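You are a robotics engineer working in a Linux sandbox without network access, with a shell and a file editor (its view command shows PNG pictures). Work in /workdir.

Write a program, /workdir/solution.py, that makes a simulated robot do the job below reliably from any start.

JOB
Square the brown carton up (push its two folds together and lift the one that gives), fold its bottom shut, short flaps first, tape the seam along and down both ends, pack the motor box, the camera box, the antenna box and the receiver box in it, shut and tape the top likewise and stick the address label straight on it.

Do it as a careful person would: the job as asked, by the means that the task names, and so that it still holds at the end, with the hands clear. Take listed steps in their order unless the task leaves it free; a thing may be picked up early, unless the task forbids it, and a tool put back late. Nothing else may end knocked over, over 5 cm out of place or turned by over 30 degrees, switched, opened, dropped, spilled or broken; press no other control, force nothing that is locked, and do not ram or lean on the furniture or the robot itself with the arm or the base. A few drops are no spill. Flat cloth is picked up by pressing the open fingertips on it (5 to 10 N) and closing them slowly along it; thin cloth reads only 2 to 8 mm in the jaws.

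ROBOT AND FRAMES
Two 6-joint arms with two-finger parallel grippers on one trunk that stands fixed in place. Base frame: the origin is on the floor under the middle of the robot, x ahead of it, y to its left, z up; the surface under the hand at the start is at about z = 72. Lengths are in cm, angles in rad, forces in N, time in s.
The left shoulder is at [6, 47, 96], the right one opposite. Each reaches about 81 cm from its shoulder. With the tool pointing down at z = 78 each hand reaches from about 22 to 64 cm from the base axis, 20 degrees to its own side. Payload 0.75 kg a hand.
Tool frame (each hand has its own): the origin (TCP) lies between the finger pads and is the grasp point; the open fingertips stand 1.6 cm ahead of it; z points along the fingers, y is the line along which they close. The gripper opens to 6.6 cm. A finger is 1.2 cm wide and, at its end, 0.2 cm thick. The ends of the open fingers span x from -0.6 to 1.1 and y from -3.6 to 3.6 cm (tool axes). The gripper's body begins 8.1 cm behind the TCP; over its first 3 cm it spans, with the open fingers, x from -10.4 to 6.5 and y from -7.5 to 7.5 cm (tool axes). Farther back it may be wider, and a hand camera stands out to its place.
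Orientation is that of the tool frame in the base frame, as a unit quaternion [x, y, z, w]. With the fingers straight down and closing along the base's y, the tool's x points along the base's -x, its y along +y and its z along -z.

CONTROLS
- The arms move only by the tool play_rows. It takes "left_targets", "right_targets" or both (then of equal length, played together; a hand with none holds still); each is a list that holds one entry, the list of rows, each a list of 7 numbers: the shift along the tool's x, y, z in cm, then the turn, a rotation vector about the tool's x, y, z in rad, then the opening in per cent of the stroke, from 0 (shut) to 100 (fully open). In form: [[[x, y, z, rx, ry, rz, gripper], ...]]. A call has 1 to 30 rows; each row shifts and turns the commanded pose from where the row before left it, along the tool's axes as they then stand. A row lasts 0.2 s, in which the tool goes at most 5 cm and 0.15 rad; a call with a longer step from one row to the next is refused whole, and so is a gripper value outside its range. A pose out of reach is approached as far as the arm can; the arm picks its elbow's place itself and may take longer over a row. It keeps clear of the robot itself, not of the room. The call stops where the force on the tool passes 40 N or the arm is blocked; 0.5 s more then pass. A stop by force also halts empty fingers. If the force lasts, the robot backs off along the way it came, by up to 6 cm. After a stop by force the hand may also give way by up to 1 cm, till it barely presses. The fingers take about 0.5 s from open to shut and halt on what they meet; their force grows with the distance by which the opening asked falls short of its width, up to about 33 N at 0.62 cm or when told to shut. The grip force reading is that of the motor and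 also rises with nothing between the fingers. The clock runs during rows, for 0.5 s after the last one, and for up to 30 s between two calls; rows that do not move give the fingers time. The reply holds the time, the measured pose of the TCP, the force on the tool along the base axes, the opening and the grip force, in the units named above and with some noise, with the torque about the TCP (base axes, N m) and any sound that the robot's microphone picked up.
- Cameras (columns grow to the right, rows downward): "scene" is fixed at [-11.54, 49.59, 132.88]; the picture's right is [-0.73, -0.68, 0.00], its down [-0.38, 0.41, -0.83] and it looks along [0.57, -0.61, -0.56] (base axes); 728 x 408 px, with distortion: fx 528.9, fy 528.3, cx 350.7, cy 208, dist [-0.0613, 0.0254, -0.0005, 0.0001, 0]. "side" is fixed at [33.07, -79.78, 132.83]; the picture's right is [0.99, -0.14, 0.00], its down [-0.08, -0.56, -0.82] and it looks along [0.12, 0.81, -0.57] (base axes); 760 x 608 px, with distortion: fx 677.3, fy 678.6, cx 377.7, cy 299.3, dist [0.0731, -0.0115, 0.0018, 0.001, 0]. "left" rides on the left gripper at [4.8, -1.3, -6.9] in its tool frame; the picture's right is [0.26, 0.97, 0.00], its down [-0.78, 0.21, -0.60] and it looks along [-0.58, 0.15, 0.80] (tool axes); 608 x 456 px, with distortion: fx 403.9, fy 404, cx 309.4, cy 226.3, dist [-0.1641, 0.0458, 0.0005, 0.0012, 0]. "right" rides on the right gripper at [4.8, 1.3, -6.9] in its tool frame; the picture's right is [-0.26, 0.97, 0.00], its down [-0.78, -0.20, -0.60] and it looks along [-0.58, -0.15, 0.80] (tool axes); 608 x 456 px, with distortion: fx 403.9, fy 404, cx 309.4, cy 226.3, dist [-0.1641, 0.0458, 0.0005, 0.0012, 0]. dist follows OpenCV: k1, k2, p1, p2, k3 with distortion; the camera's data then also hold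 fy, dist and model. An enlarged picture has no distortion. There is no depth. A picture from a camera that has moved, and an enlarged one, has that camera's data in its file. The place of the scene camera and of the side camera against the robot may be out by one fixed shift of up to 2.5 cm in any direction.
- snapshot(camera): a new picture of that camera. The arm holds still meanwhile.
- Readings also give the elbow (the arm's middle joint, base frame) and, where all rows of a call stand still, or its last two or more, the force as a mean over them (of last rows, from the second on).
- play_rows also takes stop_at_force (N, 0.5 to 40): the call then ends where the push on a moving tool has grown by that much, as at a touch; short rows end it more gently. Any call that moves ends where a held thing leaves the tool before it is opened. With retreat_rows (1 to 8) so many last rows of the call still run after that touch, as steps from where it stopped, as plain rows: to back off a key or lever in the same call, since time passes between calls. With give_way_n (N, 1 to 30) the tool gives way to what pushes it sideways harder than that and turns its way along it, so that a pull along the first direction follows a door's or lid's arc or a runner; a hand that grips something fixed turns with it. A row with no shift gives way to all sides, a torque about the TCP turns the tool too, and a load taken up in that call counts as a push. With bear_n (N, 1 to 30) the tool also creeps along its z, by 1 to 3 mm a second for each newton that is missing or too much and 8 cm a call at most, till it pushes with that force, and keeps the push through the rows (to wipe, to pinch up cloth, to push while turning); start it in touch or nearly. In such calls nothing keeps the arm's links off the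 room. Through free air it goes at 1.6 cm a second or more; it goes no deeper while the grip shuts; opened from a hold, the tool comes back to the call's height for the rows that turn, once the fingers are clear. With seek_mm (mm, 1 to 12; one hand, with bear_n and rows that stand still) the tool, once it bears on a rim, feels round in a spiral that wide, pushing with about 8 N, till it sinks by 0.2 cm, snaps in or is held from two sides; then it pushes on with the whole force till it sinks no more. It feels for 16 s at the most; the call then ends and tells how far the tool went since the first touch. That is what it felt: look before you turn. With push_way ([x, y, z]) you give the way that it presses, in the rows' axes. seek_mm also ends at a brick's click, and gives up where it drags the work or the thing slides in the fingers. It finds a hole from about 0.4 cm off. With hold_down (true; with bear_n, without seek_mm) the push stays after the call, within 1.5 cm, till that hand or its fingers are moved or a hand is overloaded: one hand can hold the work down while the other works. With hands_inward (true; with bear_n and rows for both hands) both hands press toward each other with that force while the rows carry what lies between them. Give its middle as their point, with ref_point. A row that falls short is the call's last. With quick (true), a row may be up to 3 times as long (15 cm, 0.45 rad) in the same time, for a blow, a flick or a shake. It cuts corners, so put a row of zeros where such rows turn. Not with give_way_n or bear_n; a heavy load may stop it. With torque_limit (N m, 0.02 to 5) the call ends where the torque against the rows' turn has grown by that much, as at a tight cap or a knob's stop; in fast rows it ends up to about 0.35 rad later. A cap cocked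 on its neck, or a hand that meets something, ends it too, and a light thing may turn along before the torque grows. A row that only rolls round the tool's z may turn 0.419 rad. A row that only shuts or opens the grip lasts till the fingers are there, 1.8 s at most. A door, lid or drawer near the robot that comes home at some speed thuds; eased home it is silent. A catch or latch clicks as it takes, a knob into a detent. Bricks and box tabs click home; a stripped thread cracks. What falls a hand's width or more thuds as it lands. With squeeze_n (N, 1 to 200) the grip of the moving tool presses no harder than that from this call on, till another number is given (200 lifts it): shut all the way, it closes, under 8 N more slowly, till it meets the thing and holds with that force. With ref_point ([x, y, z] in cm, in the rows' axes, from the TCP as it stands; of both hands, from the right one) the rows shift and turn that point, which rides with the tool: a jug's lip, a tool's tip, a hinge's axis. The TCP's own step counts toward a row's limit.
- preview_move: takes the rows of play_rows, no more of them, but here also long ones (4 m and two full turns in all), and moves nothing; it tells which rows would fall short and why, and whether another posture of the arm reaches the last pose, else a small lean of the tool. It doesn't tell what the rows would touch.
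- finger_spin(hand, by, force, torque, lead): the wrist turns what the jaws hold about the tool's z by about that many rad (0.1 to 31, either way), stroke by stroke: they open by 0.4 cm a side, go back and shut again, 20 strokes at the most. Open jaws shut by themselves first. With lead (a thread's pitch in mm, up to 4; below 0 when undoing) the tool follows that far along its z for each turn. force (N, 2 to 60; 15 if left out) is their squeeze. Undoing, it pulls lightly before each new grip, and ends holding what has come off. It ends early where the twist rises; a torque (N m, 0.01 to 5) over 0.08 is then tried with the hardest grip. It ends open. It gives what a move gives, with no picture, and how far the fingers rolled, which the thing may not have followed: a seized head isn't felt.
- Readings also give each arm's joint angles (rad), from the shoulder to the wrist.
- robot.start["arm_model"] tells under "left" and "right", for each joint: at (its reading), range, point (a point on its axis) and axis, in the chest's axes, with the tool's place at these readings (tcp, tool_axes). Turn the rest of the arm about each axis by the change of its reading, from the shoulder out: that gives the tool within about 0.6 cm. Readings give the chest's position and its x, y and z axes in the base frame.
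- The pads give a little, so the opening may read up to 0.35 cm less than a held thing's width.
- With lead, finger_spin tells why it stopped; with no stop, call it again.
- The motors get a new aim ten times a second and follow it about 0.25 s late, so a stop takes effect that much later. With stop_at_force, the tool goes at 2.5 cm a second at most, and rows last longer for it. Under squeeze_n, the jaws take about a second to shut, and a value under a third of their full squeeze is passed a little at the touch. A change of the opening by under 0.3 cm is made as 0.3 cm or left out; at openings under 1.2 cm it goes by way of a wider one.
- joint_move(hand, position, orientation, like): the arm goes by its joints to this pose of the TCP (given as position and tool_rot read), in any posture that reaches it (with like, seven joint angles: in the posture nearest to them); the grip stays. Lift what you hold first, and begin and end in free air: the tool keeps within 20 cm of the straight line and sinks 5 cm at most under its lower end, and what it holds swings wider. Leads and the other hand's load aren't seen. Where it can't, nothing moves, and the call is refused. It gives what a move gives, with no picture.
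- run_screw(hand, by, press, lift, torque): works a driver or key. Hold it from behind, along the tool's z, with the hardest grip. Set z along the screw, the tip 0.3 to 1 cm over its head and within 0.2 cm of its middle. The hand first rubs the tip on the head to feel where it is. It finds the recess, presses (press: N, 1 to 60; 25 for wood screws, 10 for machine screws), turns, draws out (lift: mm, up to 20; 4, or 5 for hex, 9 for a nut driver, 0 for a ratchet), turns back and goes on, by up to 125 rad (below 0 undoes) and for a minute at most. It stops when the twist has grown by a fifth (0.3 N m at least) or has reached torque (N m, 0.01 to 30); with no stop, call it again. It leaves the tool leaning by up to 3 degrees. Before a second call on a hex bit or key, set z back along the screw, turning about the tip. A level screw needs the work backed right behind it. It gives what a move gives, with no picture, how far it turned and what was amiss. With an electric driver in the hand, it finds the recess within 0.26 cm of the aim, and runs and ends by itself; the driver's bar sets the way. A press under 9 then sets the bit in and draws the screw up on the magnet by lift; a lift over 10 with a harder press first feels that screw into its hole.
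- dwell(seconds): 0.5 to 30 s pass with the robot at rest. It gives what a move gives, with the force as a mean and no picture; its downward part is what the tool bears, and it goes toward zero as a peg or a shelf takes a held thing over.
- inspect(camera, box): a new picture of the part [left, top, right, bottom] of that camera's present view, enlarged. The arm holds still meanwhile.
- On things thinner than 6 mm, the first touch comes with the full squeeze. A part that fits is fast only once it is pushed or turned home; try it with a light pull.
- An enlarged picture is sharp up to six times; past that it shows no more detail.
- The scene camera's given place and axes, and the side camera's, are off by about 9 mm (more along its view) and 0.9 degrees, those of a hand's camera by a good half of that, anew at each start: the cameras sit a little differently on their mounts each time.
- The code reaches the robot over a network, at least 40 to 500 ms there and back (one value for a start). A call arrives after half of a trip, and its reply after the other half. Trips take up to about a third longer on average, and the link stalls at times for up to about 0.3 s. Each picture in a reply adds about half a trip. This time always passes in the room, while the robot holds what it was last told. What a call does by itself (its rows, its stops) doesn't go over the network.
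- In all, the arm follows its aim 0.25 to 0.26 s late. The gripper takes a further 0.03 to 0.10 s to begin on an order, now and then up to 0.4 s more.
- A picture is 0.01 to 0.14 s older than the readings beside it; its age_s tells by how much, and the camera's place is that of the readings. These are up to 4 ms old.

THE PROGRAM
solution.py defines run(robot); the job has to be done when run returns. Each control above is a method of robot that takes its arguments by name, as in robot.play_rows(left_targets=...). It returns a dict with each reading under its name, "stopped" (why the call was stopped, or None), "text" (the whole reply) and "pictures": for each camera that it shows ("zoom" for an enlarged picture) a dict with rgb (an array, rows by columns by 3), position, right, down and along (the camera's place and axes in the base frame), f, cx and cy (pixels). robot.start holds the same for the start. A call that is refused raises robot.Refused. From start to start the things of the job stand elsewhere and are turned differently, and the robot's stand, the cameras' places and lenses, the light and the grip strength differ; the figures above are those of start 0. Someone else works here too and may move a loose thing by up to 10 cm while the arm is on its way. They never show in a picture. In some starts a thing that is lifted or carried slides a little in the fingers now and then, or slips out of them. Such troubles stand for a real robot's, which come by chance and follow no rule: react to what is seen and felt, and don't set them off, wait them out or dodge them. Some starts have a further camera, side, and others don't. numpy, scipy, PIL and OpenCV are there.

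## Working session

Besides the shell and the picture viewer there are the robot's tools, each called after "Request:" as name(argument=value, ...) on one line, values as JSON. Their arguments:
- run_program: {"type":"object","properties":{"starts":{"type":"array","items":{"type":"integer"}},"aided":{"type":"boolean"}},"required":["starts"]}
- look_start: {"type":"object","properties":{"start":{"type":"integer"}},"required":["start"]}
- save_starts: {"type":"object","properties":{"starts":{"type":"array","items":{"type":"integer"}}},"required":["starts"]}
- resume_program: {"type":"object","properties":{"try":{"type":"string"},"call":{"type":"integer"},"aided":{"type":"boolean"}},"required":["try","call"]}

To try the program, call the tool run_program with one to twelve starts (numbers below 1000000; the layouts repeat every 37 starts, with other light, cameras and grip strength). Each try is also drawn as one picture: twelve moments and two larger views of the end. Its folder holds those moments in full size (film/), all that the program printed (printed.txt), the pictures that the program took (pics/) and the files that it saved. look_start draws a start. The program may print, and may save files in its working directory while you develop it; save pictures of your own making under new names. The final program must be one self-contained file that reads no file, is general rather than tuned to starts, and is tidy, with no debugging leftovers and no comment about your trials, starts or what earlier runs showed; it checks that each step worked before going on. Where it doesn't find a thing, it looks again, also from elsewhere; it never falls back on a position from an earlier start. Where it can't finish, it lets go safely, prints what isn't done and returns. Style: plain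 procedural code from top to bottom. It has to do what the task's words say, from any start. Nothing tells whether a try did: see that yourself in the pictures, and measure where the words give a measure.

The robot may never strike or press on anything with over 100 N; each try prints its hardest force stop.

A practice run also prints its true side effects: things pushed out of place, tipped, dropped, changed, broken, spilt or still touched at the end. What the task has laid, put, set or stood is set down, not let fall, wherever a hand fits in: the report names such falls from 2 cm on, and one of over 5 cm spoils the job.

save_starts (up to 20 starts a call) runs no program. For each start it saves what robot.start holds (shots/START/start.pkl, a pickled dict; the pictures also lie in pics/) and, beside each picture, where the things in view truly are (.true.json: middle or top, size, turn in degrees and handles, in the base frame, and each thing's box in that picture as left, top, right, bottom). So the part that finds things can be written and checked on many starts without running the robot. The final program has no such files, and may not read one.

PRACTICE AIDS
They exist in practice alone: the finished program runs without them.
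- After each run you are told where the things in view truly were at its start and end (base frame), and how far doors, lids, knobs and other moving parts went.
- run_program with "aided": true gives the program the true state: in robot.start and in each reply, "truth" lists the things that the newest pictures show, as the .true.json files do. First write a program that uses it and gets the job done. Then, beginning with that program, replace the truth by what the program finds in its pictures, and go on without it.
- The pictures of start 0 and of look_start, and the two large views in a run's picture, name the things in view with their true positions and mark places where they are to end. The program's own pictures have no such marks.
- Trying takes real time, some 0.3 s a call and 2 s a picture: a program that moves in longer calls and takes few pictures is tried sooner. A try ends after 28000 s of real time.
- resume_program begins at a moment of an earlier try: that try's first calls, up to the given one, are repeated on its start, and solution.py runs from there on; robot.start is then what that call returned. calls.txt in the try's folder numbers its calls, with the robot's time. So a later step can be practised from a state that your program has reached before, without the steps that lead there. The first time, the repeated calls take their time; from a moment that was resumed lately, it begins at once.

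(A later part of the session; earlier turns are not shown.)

```bash
cd /workdir; ls; wc -l src/*.py; ls runs | tail -15; cat dev/r dev/mk
```

```text
bak
dev
pics
runs
shots
solution.py
src
start0
v
   513 src/1_core.py
   257 src/2_sight.py
   191 src/3_things.py
    74 src/4_find.py
   148 src/5_boxes.py
   205 src/6_square.py
   195 src/7_turn.py
    98 src/8_flaps.py
   181 src/9_tape.py
    56 src/9a_pack.py
   152 src/9b_label.py
    87 src/9c_job.py
  2157 total
135_start33
135_start6
135_start8
136_start11
136_start13
136_start15
136_start18
136_start19
136_start20
136_start22
136_start27
136_start3
136_start30
136_start31
136_start33
#!/bin/bash
# r [ck [stop]] : build the whole-job dev version; FILM="name:rows ..." films steps
cd /workdir; python3 - "$@" > dev/m0.py <<'P'
import sys,os
a=sys.argv[1:]+['','']
print("def main(robot):")
for f in os.environ.get('FILM','').split(): print("    filmed(%r,%s)"%tuple(f.split(':')))
print("    DEV['loud']=%r; whole(robot,%r,%r)"%(bool(os.environ.get('LOUD')),a[0] if a[0] not in('','-') else None,a[1] or None))
P
dev/mk dev/m0.py
#!/bin/bash
cd /workdir; (for f in $(ls src/[0-9]*.py | LC_ALL=C sort); do cat $f; done; if [ -n "$1" ]; then cat dev/harness.py "$@"; fi) > solution.py; python3 -c "import ast;ast.parse(open('solution.py').read())"; date +%H:%M:%S
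```

```bash
cd /workdir; cp -r src bak/src_1720; cat src/1_core.py src/2_sight.py
```

```text
"""Put up a flat carton, tape its bottom, pack four boxes, tape its top and label it.

Lengths are in cm and forces in N. A hand's pose is (place of the fingertips, tool axes as columns).
On the carton, u runs along the seam toward the right hand and v across it, away from the robot.
"""
import itertools
import re
from functools import partial

import cv2
import numpy as np
from scipy.optimize import least_squares, minimize
from scipy.spatial import cKDTree
from scipy.spatial.transform import Rotation

HANDS = ("left", "right")
OTHER = {"left": "right", "right": "left"}
SIDE = {"left": -1.0, "right": 1.0}
X, Y, Z = np.eye(3)
NONE = np.zeros(3)

TABLE = 72.0
DECK, DECK_FRONT = 83.3, 20.0
OPEN, TIP = 6.6, 1.6
UPPER_ARM, FOREARM, HAND_LENGTH, KINK = 30.58, 30.0, 21.58, 0.1962
LOWEST = np.array([-1.5, -1.815, 0.035, -3.054, -1.833, -3.054])
HIGHEST = np.array([1.8, 1.222, 3.107, 3.054, 2.199, 3.054])
STIFFNESS = np.array([66, 250, 290, 25, 100, 5]) * 100.0
FRICTION = np.array([0.0015, 0.0115, 0.0095, 0.004, 0.005, 0.003])
FLANGE = np.array([[0.0, 0, 1], [0, 1, 0], [-1, 0, 0]])
REST = np.array([0.25, -0.35, 1.9, 0.0, 1.3, 0.25])

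LINK = {}    # the robot and its last reply
ARM = {}     # for each hand: its aim, its calibration and what it holds
WORLD = {}   # for each thing: the blocks (middle, axes, half sizes) that the arms keep clear of
JOB = {}     # where the things were last seen and how far the work has got


class Trouble(Exception):
    """A step did not go as planned."""


# ---------------------------------------------------------------- geometry

def vec(*values):
    return np.array(values, float)


def unit(v):
    return v / np.linalg.norm(v)


def norm(v):
    return float(np.linalg.norm(v))


def sin(degrees):
    return np.sin(np.radians(degrees))


def cos(degrees):
    return np.cos(np.radians(degrees))


def heading(degrees):
    return vec(cos(degrees), sin(degrees), 0)


def bearing(v):
    return float(np.degrees(np.arctan2(v[1], v[0])))


def wrap(degrees, period=360):
    return (degrees + period / 2) % period - period / 2


def turn(axis, degrees):
    return cv2.Rodrigues(unit(axis) * np.radians(degrees))[0]


def turn_of(axes):
    return Rotation.from_matrix(axes).as_rotvec()


def frame(along, closing):
    """Tool axes with the fingers pointing `along` and closing about the way of `closing`."""
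    z = unit(along)
    y = unit(closing - z * (closing @ z))
    return np.column_stack([np.cross(y, z), y, z])


def block(middle, axes, size):
    return np.asarray(middle, float), axes, np.asarray(size, float) / 2


def corners(part):
    middle, axes, half = part
    return middle + (np.array(list(itertools.product((-1, 1), repeat=3))) * half) @ axes.T


def skin(low, high, step=1.3):
    """Points on the faces of an upright block."""
    lines = [np.linspace(a, b, int((b - a) / step) + 2) for a, b in zip(low, high)]
    points = np.stack(np.meshgrid(*lines), -1).reshape(-1, 3)
    return points[(np.isclose(points, low) | np.isclose(points, high)).any(1)]


def distance(points, part):
    middle, axes, half = part
    beyond = np.abs((points - middle) @ axes) - half
    return np.linalg.norm(np.maximum(beyond, 0), axis=-1) + np.minimum(beyond.max(-1), 0)


# ---------------------------------------------------------------- the arms

def shoulder(hand):
    return vec(6, -47 * SIDE[hand], 96)


def about(axis, angle):
    return cv2.Rodrigues(axis * angle)[0]


def chain(hand, q):
    """The fingertips, the tool's axes, and a point and the axis of each joint."""
    s, base = SIDE[hand], shoulder(hand)
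    waist = about(Z, s * q[0])
    elbow = base + waist @ about(Y, q[1] + KINK) @ Z * UPPER_ARM
    forearm = waist @ about(Y, q[1] + q[2] - np.pi / 2)
    wrist = elbow + FOREARM * forearm[:, 0]
    rolled = forearm @ about(X, s * q[3])
    flange = rolled @ about(Y, q[4]) @ about(X, s * q[5])
    points = np.array([base, base, elbow, wrist, wrist, wrist])
    axes = np.array([s * Z, waist[:, 1], waist[:, 1], s * forearm[:, 0], rolled[:, 1], s * flange[:, 0]])
    return wrist + HAND_LENGTH * flange[:, 0], flange @ FLANGE, points, axes


def forward(hand, q):
    return chain(hand, q)[:2]


def levers(hand, q, point=NONE):
    """How a point of the tool moves and how the tool turns with each joint."""
    tip, tool, points, axes = chain(hand, q)
    return np.cross(axes, tip + tool @ point - points).T, axes.T


def inverse(hand, tip, tool, near=None):
    """Joint angles for a pose, or None where it lies out of reach or past a joint's limit."""
    s = SIDE[hand]
    wrist = tip - HAND_LENGTH * tool[:, 2] - shoulder(hand)
    reach, radius = norm(wrist), np.hypot(wrist[0], wrist[1])
    if not 10 < reach < UPPER_ARM + FOREARM - 0.4:
        return None
    waist = np.arctan2(wrist[1], wrist[0])
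    lift = np.arctan2(radius, wrist[2]) - np.arccos((UPPER_ARM**2 + reach**2 - FOREARM**2) / (2 * UPPER_ARM * reach))
    dip = np.arctan2(UPPER_ARM * np.cos(lift) - wrist[2], radius - UPPER_ARM * np.sin(lift))
    m = (about(Z, waist) @ about(Y, dip)).T @ tool @ FLANGE.T
    q = vec(s * waist, lift - KINK, dip - lift + KINK + np.pi / 2, s * np.arctan2(m[1, 0], -m[2, 0]),
            np.arccos(np.clip(m[0, 0], -1, 1)), s * np.arctan2(m[0, 1], m[0, 2]))
    jumps = near is not None and np.abs(q - near).max() > 1.2
    return None if jumps or (q < LOWEST + 0.05).any() or (q > HIGHEST - 0.05).any() else q


def ease(hand, q):
    """How far a posture stays from the limits of reach, of the joints and of a straight wrist."""
    stretch = UPPER_ARM + FOREARM - norm(chain(hand, q)[2][3] - shoulder(hand))
    return min((q - LOWEST).min(), (HIGHEST - q).min(), q[4] - 0.1, stretch / 10)


def effort(q0, q1):
    return norm((q1 - q0) * (1, 1, 1, 0.4, 0.4, 0.25))


def read_pose(hand):
    reply = LINK["reply"]
    tool = Rotation.from_quat(reply[hand + "_tool_rot"]).as_matrix()
    return np.array(reply[hand + "_position"]) + TIP * tool[:, 2], tool


def read_joints(hand):
    return np.array(LINK["reply"][hand + "_joint angles"])[[0, 1, 3, 4, 5, 6]]


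def joints(hand):
    return read_joints(hand) + ARM[hand]["offset"]


def pose(hand):
    return forward(hand, joints(hand))


def aim(hand):
    return forward(hand, ARM[hand]["q"])


def width(hand):
    return LINK["reply"][hand + "_width"]


def lag(hand):
    return ARM[hand]["q"] - joints(hand)


def busy(hand):
    return ARM[hand]["load"] is not None or ARM[hand]["push"].any()


def connect(robot):
    LINK.update(robot=robot, reply=robot.start, heard=[])
    WORLD["table"] = [block((0, 0, TABLE - 20), np.eye(3), (400, 400, 40))]
    WORLD["deck"] = [block((DECK_FRONT - 25, 0, DECK - 10), np.eye(3), (50, 130, 20))]
    for hand in HANDS:
        ARM[hand] = dict(offset=np.zeros(6), mount=np.zeros(6), bias=np.zeros(6), friction=FRICTION.copy(), trails=[],
                         opening=min(width(hand), OPEN), load=None, holds=None, point=NONE)
        anchor(hand)


def anchor(hand):
    """After a stop the robot takes the measured pose for its aim; follow suit."""
    ARM[hand].update(sent=read_pose(hand), q=joints(hand), way=np.zeros(6), trim=np.zeros(6), push=NONE)


# ---------------------------------------------------------------- keeping clear

def hand_shape(hand, opening):
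    """The convex parts of a hand as points in the tool's axes, from the fingertips."""
    fingers = [np.array([(x * min(0.55 + 0.33 * d, 2.9), s * (opening / 2 + y), -d)
                         for d in np.arange(0, 9.4, 0.77) for x in (-1, 0, 1) for y in (0.05 * d, min(0.2 + 0.4 * d, 2.55))])
               for s in (-1, 1)]
    lens = 1.3 * SIDE[hand]
    return fingers + [skin((-2, -7.5, -11.9), (2, 7.5, -9.3), 1.6), skin((3.5, lens - 1.2, -10.6), (6.5, lens + 1.2, -8.9)),
                      skin((-12, -2.3, -15.6), (-6.5, 2.3, -10.9), 1.9), skin((-4.3, -3, -23), (2, 3, -11), 2.5)]


SHAPES = {}
LIMB = skin((-2.5, -2.8, -3), (2.5, 2.8, 30), 3)


def body(hand, q, opening):
    """The convex parts of an arm, with what it holds, as points in the base frame."""
    key = hand, round(opening * 4) / 4
    if key not in SHAPES:
        SHAPES[key] = hand_shape(*key)
    tip, tool, points, axes = chain(hand, q)
    load = ARM[hand]["load"]
    parts = [tip + part @ tool.T for part in SHAPES[key]] + [points[2] + LIMB @ frame(points[3] - points[2], axes[1]).T]
    return parts if load is None else parts + [tip + load @ tool.T]


def gap(points, but=()):
    """The least distance from points to the table, the robot's deck and the things, but for those named."""
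    parts = [part for name, parts in WORLD.items() if name not in but for part in parts]
    return min(distance(points, part).min() for part in parts)


def room(hand, q, opening, but=()):
    return gap(np.vstack(body(hand, q, opening)), but)


def above(tip, tool, rise):
    """A pose on the way out from a pose: half upward, half backward."""
    return tip + rise * unit(Z - tool[:, 2]), tool


def clearance(hand, poses, opening, but):
    """The least room that a hand has in some poses; far below zero where it cannot take one of them."""
    qs = [inverse(hand, tip, tool) for tip, tool in poses]
    if any(q is None or ease(hand, q) < 0.06 for q in qs) or np.abs(np.diff(qs, axis=0)).max(initial=0) > 1:
        return -99.0
    if min(part[:, 2].min() for part in body(hand, qs[0], opening)[2:]) < TABLE + 0.7:
        return -99.0
    return min(room(hand, q, opening, (*but, "table")) for q in qs)


def apart(qs, openings):
    left, right = (np.vstack(body(hand, qs[hand], openings[hand])) for hand in HANDS)
    return min(cKDTree(left).query(right, distance_upper_bound=9)[0].min(), 9)


def between(hand, q0, q1, step=4.4, swing=0.13):
    """Postures on the way from q0 to q1, with no more than one row between any two."""
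    count = 1
    while True:
        qs = [q0 + (q1 - q0) * k / count for k in range(count + 1)]
        poses = [forward(hand, q) for q in qs]
        worst = max(max(norm(a[0] - b[0]) / step, norm(a[1] - b[1]) / 1.414 / swing) for a, b in zip(poses, poses[1:]))
        if worst <= 1:
            return qs[1:]
        count = int(count * worst) + 1


def detours(hand, q):
    """Postures that lie above a posture, or back from it."""
    tip, tool = forward(hand, q)
    home = unit((shoulder(hand) - tip) * (1, 1, 0))
    shifts = [7 * Z, 5 * Z - 6 * tool[:, 2], 14 * Z, 12 * Z + 10 * home, 22 * Z + 8 * home]
    found = [inverse(hand, tip + shift, tool, q) for shift in shifts]
    return [q] + [other for other in found if other is not None]


def route(hand, goal, opening, around=None):
    """A free way from the present aim to a posture; `around` is where the other arm stands, if it counts."""
    start, other = ARM[hand]["q"], OTHER[hand]
    wide = max(opening, ARM[hand]["opening"])

    def clearance(q):
        gap = 9 if around is None else apart({hand: q, other: around[0]}, {hand: wide, other: around[1]})
        return min(room(hand, q, wide), gap - 1)

    ends = [(forward(hand, q)[0], clearance(q) - 0.4) for q in (start, goal)]
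    legs = {}

    def free(q):
        tip = forward(hand, q)[0]
        return clearance(q) >= min([2.2] + [gap + 0.2 * norm(tip - place) for place, gap in ends])

    def leg(a, b):
        key = a.tobytes(), b.tobytes()
        if key not in legs:
            qs = between(hand, a, b) if norm(a - b) > 1e-6 else []
            legs[key] = qs if all(free(q) for q in qs[1::2] + qs[::2]) else None
        return legs[key]

    ways = []
    for a, b in itertools.product(detours(hand, start), detours(hand, goal)):
        high = (a + b) / 2 - vec(0, 0.45, 0.1, 0, 0, 0)
        ways += [[start, a, b, goal], [start, a, high, b, goal], [start, a, REST, b, goal]]
    for way in sorted(ways, key=lambda way: sum(map(effort, way, way[1:]))):
        if all(leg(a, b) is not None for a, b in zip(way, way[1:])):
            return [q for a, b in zip(way, way[1:]) for q in leg(a, b)] or [goal]
    return None


# ---------------------------------------------------------------- moving

def row(hand, q, opening, push):
    """The next row of play_rows, led ahead by the joints' friction and by the force that is wanted."""
    arm = ARM[hand]
    arm["way"] = np.clip(arm["way"] + (q - arm["q"]) / 0.002, -1, 1)
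    lead = arm["bias"] + arm["trim"] + arm["friction"] * arm["way"] + levers(hand, q, arm["point"])[0].T @ push / STIFFNESS
    tip, tool = forward(hand, q - arm["offset"] + lead)
    was_tip, was_tool = arm["sent"]
    shift = was_tool.T @ (tip - TIP * tool[:, 2] - was_tip + TIP * was_tool[:, 2])
    swing = turn_of(was_tool.T @ tool)
    share = min(1, 4.95 / max(norm(shift), 1e-6), 0.149 / max(norm(swing), 1e-6))
    tool = was_tool @ cv2.Rodrigues(share * swing)[0]
    tip = was_tip - TIP * was_tool[:, 2] + was_tool @ shift * share + TIP * tool[:, 2]
    arm.update(q=q, opening=opening, push=push, sent=(tip, tool))
    return [float(x) for x in (*share * shift, *share * swing, np.clip(opening / OPEN, 0, 1) * 100)]


def play(tracks, most=30, **options):
    """Play lists of (joint angles, opening, force) for one or both hands, at most so many rows to a call."""
    count = max(len(track) for track in tracks.values())
    tracks = {hand: tracks.get(hand) or [(ARM[hand]["q"], ARM[hand]["opening"], ARM[hand]["push"])] for hand in HANDS}
    done = repeats = 0
    while done < count:
        steps = range(done, min(done + most, count))
        rows = {hand + "_targets": [[row(hand, *track[min(k, len(track) - 1)]) for k in steps]] for hand, track in tracks.items()}
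        reply = LINK["reply"] = LINK["robot"].play_rows(**rows, **options)
        LINK["heard"] += [line for line in reply["text"].split("\n") if line.startswith("heard")]
        short = [hand for hand in HANDS if any(key.startswith(hand + " hand out of reach") for key in reply)]
        astray = [hand for hand in short if norm(pose(hand)[0] - aim(hand)[0]) > 1.3 or ARM[hand]["push"].any()]
        for hand in HANDS if reply["stopped"] else short:
            anchor(hand)
        if astray:
            raise Trouble(f"the {astray[0]} hand fell short of its way")
        if not reply["stopped"]:
            done += len(steps)
            continue
        carrying = any(ARM[hand]["load"] is not None and hand in reply["stopped"] for hand in HANDS)
        at = re.search(r"row (\d+)", reply["stopped"])
        repeats += 1
        if "held thing" not in reply["stopped"] or carrying or not at or repeats > 5:
            raise Trouble(reply["stopped"])
        done += int(at[1]) - 1


def straight(hand, q, targets, counts):
    """Rows along straight lines through targets (tip, tool, opening, force), or None where one is out of reach."""
    track = []
    for (tip0, tool0, _, push0), (tip1, tool1, opening, push1), count in zip(targets, targets[1:], counts):
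        swing = turn_of(tool0.T @ tool1)
        for k in np.arange(1, count + 1) / count:
            q = inverse(hand, tip0 + (tip1 - tip0) * k, tool0 @ cv2.Rodrigues(swing * k)[0], q)
< truncated lines 387-472 >
...way in plan.values()) else []
    if not plans:
        raise Trouble("no free way for the arms")
    for ways in plans:
        tracks = {}
        for hand, way in ways.items():
            ARM[hand]["trim"] = np.zeros(6)
            before = way[-2] if len(way) > 1 else ARM[hand]["q"]
            tracks[hand] = [(q, goals[hand][1], NONE) for q in way[:-1] + [0.3 * before + 0.7 * way[-1], way[-1]]]
        play(tracks, most=18)
        for hand in ways:
            if norm(pose(hand)[0] - aim(hand)[0]) > 4:
                anchor(hand)
                raise Trouble(f"the {hand} hand did not get where it was sent")
            if ARM[hand]["load"] is None:
                learn(hand)


def reach(targets):
    """Travel to targets (tip, tool, opening)."""
    travel({hand: (inverse(hand, tip, tool), ARM[hand]["opening"] if opening is None else opening)
            for hand, (tip, tool, opening, _) in targets.items()})


def settle(*hands, within=0.2):
    """In free air, trim the commands till the hands stand where they are meant to."""
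    for _ in range(3):
        tracks = {}
        for hand in hands:
            arm, error = ARM[hand], lag(hand)
            reaches = levers(hand, arm["q"], arm["point"])[0]
            if norm(reaches @ error) > within or np.abs(error).max() > 0.025:
                matters = (np.linalg.norm(reaches, axis=0) * np.abs(error) > within / 3) | (np.abs(error) > 0.012)
                arm["trim"] = np.clip(arm["trim"] + 0.85 * error * matters, -0.07, 0.07)
                back = matters & (error * arm["way"] < 0)
                arm["way"] = np.where(back, 0.6 * np.sign(error), arm["way"])
                tracks[hand] = [(arm["q"], arm["opening"], arm["push"])]
        if not tracks:
            return
        play(tracks)


# ---------------------------------------------------------------- pictures

LENS = {hand: vec(4.76, 1.26 * SIDE[hand], -8.52) for hand in HANDS}
GAZE = {hand: unit(vec(-0.58, -0.15 * SIDE[hand], 0.8)) for hand in HANDS}


def picture(hand):
    """A picture of a hand's camera without distortion, with the readings that belong to it."""
    shot = LINK["robot"].snapshot(camera=hand)["pictures"][hand]
    lens = np.array([[shot["f"], 0, shot["cx"]], [0, shot.get("fy", shot["f"]), shot["cy"]], [0, 0, 1]])
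    rgb = cv2.undistort(shot["rgb"], lens, np.asarray(shot.get("dist", np.zeros(5)), float))
    axes = Rotation.from_matrix(np.column_stack([shot["right"], shot["down"], shot["along"]])).as_matrix()
    view = dict(hand=hand, rgb=rgb, lens=lens, read=(read_joints(hand), np.asarray(shot["position"], float), axes),
                arms={arm: (read_joints(arm), width(arm)) for arm in HANDS})
    place(view, ARM[hand]["offset"], ARM[hand]["mount"])
    hide_arms(view, 14 if "white" in ARM[hand] else 30)
    return view


def hide_arms(view, margin):
    parts = [body(hand, q + ARM[hand]["offset"], opening) for hand, (q, opening) in view["arms"].items()]
    own = HANDS.index(view["hand"])
    view["hidden"] = cover(view, parts[own][:2] + parts[own][7:], margin) | cover(view, parts[1 - own], margin // 2)


def place(view, offset, mount):
    """Work out where the camera truly was, given the joints' offsets and the error of its mount."""
    q, eye, axes = view["read"]
    read_tip, read_tool = forward(view["hand"], q)
    tip, tool = forward(view["hand"], q + offset)
    view["eye"] = tip + tool @ (read_tool.T @ (eye - read_tip) + mount[:3])
    view["axes"] = tool @ read_tool.T @ axes @ cv2.Rodrigues(mount[3:])[0]


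def project(view, points):
    seen = (points - view["eye"]) @ view["axes"]
    return (seen / np.maximum(seen[..., 2:], 0.5)) @ view["lens"][:2].T


def rays(view, pixels):
    return np.column_stack([pixels, np.ones(len(pixels))]) @ np.linalg.inv(view["lens"]).T @ view["axes"].T


def cover(view, shapes, margin=0, scale=1.0):
    """A mask of the pixels that convex sets of points cover."""
    mask = np.zeros([round(side * scale) for side in view["rgb"].shape[:2]], np.uint8)
    for points in shapes:
        points = points[(points - view["eye"]) @ view["axes"][:, 2] > 0.5]
        if len(points) > 2:
            pixels = np.clip((project(view, points) + 0.5) * scale - 0.5, -4000, 4000)
            cv2.fillConvexPoly(mask, cv2.convexHull(np.round(pixels * 8).astype(np.int32)), 1, shift=3)
    return cv2.dilate(mask, np.ones((2 * margin + 1,) * 2, np.uint8)) > 0 if margin else mask > 0


# ---------------------------------------------------------------- calibration

def landmarks(view):
    grey = cv2.resize(cv2.cvtColor(view["rgb"], cv2.COLOR_RGB2GRAY), None, fx=2, fy=2, interpolation=cv2.INTER_CUBIC)
    mask = cv2.resize((~view["hidden"]).astype(np.uint8), grey.shape[::-1], interpolation=cv2.INTER_NEAREST)
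    marks, looks = cv2.SIFT_create(1500, contrastThreshold=0.02).detectAndCompute(grey, mask)
    if len(marks) < 2:
        return np.zeros((0, 3)), None
    pixels = (np.array([mark.pt for mark in marks]) - 0.75) / 2
    return rays(view, pixels) @ view["axes"], looks


def crossing(eyes0, rays0, eyes1, rays1):
    """Where pairs of rays come nearest, and by what angle they miss each other."""
    rays0, rays1 = (r / np.linalg.norm(r, axis=1, keepdims=True) for r in (rays0, rays1))
    base, normal = eyes1 - eyes0, np.cross(rays0, rays1)
    square = (normal**2).sum(1) + 1e-9
    depth = (np.cross(base, rays1) * normal).sum(1) / square
    spread = np.sqrt((np.cross(base, rays0)**2).sum(1) + (np.cross(base, rays1)**2).sum(1))
    return eyes0 + rays0 * depth[:, None], (base * normal).sum(1) / spread


def pair_landmarks(views):
    """Rows of (first view, second view, ray in the first, ray in the second) for landmarks seen twice."""
    marks, pairs = [landmarks(view) for view in views], []
    for i, j in itertools.combinations(range(len(views)), 2):
        if marks[i][1] is None or marks[j][1] is None or norm(views[i]["eye"] - views[j]["eye"]) < 3:
            continue
        alike = np.array([(a.queryIdx, a.trainIdx) for a, b in cv2.BFMatcher().knnMatch(marks[i][1], marks[j][1], k=2)
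                          if a.distance < 0.72 * b.distance], int).reshape(-1, 2)
        first, second = marks[i][0][alike[:, 0]], marks[j][0][alike[:, 1]]
        points, miss = crossing(views[i]["eye"], first @ views[i]["axes"].T, views[j]["eye"], second @ views[j]["axes"].T)
        likely = (np.abs(miss) < 0.14) & (np.abs(points[:, 2] - TABLE - 10) < 35) & (points[:, 0] > 10)
        if likely.sum() >= 10:
            first, second = first[likely], second[likely]
            fits = cv2.findEssentialMat(first[:, :2], second[:, :2], np.eye(3), cv2.RANSAC, 0.999, 0.003)[1]
            if fits is not None and fits.sum() >= 10:
                kept = np.flatnonzero(fits)
                pairs += [(i, j, *first[k], *second[k]) for k in kept[::1 + len(kept) // 120]]
    return np.array(pairs).reshape(-1, 8)


def calibrate(views):
    """Find the joints' offsets and the cameras' mount errors that make all views agree.

    Returns the landmarks' places, or None where the pictures do not settle it.
    """
    pairs = pair_landmarks(views)
    if len(pairs) < 150:
        return None
    i, j = pairs[:, :2].astype(int).T
    usual = np.tile(np.r_[np.radians([0.7, 0.7, 0.9, 2.5, 2.5, 2.5]), [0.5] * 3, [0.009] * 3], 2)

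    def cross(x):
        for view in views:
            errors = (x * usual).reshape(2, 2, 6)[HANDS.index(view["hand"])]
            place(view, *errors)
        eyes, axes = (np.array([view[key] for view in views]) for key in ("eye", "axes"))
        return crossing(eyes[i], np.einsum("nij,nj->ni", axes[i], pairs[:, 2:5]), eyes[j], np.einsum("nij,nj->ni", axes[j], pairs[:, 5:]))

    x = np.zeros(24)
    for noise in (0.05, 0.02, 0.008, 0.004, 0.002, 0.0015):
        def misfit(x):
            miss = cross(x)[1] / noise
            return np.r_[np.sign(miss) * np.sqrt(np.log1p(miss**2)), x]
        x = least_squares(misfit, x, method="lm", max_nfev=150).x
    points, miss = cross(x)
    good = np.abs(miss) < 0.003
    if good.mean() < 0.6:
        return None
    for hand, (offset, mount) in zip(HANDS, (x * usual).reshape(2, 2, 6)):
        ARM[hand]["q"] = ARM[hand]["q"] + offset - ARM[hand]["offset"]
        ARM[hand].update(offset=offset, mount=mount)
    for view in views:
        hide_arms(view, 14)
    for hand in HANDS:
        shades = np.vstack([shade(view)[~view["hidden"][::2, ::2]] for view in views if view["hand"] == hand])
        ARM[hand]["white"] = np.median(shades[(shades[:, 2] > 70) & (np.hypot(*shades.T[:2]) < 0.25)], axis=0)
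    return points[good]


# ---------------------------------------------------------------- matching shapes to colours

# hue, its spread either way (degrees) and the least strength, in the plane of log(red/green) and log(blue/green)
COLOURS = dict(brown=(-55, 16, 0.23), orange=(-57, 22, 0.3), red=(-4, 20, 0.17), yellow=(-81, 14, 0.28),
               green=(-147, 26, 0.13), blue=(130, 30, 0.28))


def shade(view):
    """A half-size picture of log(red/green), log(blue/green) and brightness."""
    red, green, blue = cv2.split(cv2.resize(view["rgb"].astype(np.float32), None, fx=0.5, fy=0.5, interpolation=cv2.INTER_AREA) + 5)
    return np.dstack([np.log(red / green), np.log(blue / green), (red + green + blue) / 3])


def filled(likeness, span):
    """A colour's map with the print and glare filled in that lie between patches less than a span of pixels apart."""
    _, patches, stats, _ = cv2.connectedComponentsWithStats((likeness > 0.2).astype(np.uint8))
    mask = (patches > 0) & (stats[patches, cv2.CC_STAT_AREA] >= 5)
    count, groups = cv2.connectedComponents(cv2.dilate(mask.astype(np.uint8), np.ones((span, span), np.uint8)))
    inside = np.full(likeness.shape, -1, np.float32)
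    for group in range(1, count):
        cv2.fillConvexPoly(inside, cv2.convexHull(np.argwhere(mask & (groups == group))[:, ::-1].astype(np.int32)), 0.6)
    return np.maximum(likeness, inside)


def solid(likeness):
    """A colour's map with everything filled in that it encloses."""
    outlines, _ = cv2.findContours((likeness > 0).astype(np.uint8), cv2.RETR_EXTERNAL, cv2.CHAIN_APPROX_SIMPLE)
    inside = cv2.drawContours(np.zeros(likeness.shape, np.uint8), outlines, -1, 1, cv2.FILLED)
    return np.where(cv2.erode(inside, np.ones((3, 3), np.uint8)), 1, likeness)


def tint(view, colour):
    """From -1 to 1, how much each pixel of the half-size picture has a colour; 0 where an arm hides it."""
    if colour not in view:
        white = ARM[view["hand"]]["white"]
        a, b, light = np.moveaxis(shade(view) - white * (1, 1, 0), -1, 0)
        strength = np.hypot(a, b)
        if colour.endswith(" box"):
            likeness = filled(tint(view, colour[:-4]), 51 if "close" in view else 21)
        elif colour == "carton":
            likeness = solid(tint(view, "brown"))
        elif colour in COLOURS:
            hue, spread, least = COLOURS[colour]
            off = np.abs(wrap(np.degrees(np.arctan2(b, a)) - hue))
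            likeness = np.minimum.reduce([(spread - off) / 5, (strength / least - 1) * 3, (light - 16) / 5])
        elif colour == "white":
            likeness = np.minimum((light / white[2] - 0.85) * 5, (0.19 - strength) * 15)
        else:
            likeness = np.minimum((0.68 - light / white[2]) * 8, (0.4 - strength) * 10)
        view[colour] = (np.clip(likeness, -1, 1) * ~view["hidden"][::2, ::2]).astype(np.float32)
    return view[colour]


def agreement(views, layers):
    """The sum of the tints under coloured shapes, listed from front to back, and the number of pixels that show."""
    total = count = 0
    for view in views:
        free = ~view["hidden"][::2, ::2]
        for colour, shapes in layers:
            mask = cover(view, shapes, scale=0.5) & free
            total, count, free = total + tint(view, colour)[mask].sum(), count + np.count_nonzero(mask), free & ~mask
    return total, count


def fit(views, model, guesses, steps, bonus=0.0):
    """The values for which a model's shapes best cover their colours, and their mean tint there.

    The bonus makes up for print and glare, which leave parts of a thing without its colour.
    """
    guesses, steps = np.atleast_2d(guesses).astype(float), np.diag(steps)
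    views = [view for view in views if agreement([view], model(*guesses[0]))[1] > 40]

    def misfit(x):
        total, count = agreement(views, model(*x @ steps))
        return -total - bonus * count

    def improve(x, size):
        simplex = x + np.vstack([0 * x, size * np.eye(len(x))])
        return minimize(misfit, x, method="Nelder-Mead", options=dict(initial_simplex=simplex, xatol=0.04, fatol=np.inf, maxfev=250)).x

    best = min((improve(x, 1) for x in guesses @ np.linalg.inv(steps)), key=misfit)
    best = improve(improve(best, -0.6), 0.25) @ steps
    total, count = agreement(views, model(*best))
    return best, total / (count + 100)


def in_view(views, parts):
    """Whether the pictures between them show most of the corners of some blocks."""
    points = np.vstack([corners(part) for part in parts])
    shown = np.zeros(len(points), bool)
    for view in views:
        columns, rows = np.clip(project(view, points) + 1, 0, np.add(view["hidden"].shape[::-1], 1)).astype(int).T
        shown |= ~np.pad(view["hidden"], 1, constant_values=True)[rows, columns]
    return shown.mean() >= 0.7


def spot(views, height, patches, middle, radius, yaws):
    """Search the plane at a height for a pattern of coloured rectangles (colour, x, y, length, width, weight).

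    Returns x, y and yaw of the best place within a radius of the middle.
    """
    cell, rim = 0.5, int(max(np.hypot(abs(x) + length / 2, abs(y) + wide / 2) for _, x, y, length, wide, _ in patches) * 2) + 1
    line = np.arange(-int(radius / cell) - rim, int(radius / cell) + rim + 1) * cell
    ground = np.stack(np.meshgrid(middle[0] + line, middle[1] + line, [height], indexing="ij"), -1)[:, :, 0]
    pixels = [((project(view, ground) - 0.5) / 2).astype(np.float32) for view in views]
    maps = {}
    for colour in {patch[0] for patch in patches}:
        layers = [cv2.remap(tint(view, colour), where, None, cv2.INTER_LINEAR) for view, where in zip(views, pixels)]
        maps[colour] = sum(layers) / (sum(np.abs(layer) for layer in layers) + 0.5)
    near = np.stack(np.meshgrid(*[np.arange(-rim, rim + 1) * cell] * 2, indexing="ij"), -1)
    outside = np.hypot(*np.meshgrid(line, line)) > radius
    found = []
    for yaw in yaws:
        local, score = near @ turn(Z, yaw)[:2, :2], 0
        for colour, x, y, length, wide, weight in patches:
            inside = (np.abs(local - (x, y)) < (length / 2, wide / 2)).all(-1).astype(np.float32)
            score = score + weight * cv2.filter2D(maps[colour], -1, inside / inside.sum())
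        i, j = np.unravel_index(np.argmax(score - 99 * outside), outside.shape)
        found.append((score[i, j], *ground[i, j, :2], yaw))
    return np.array(max(found)[1:])
```

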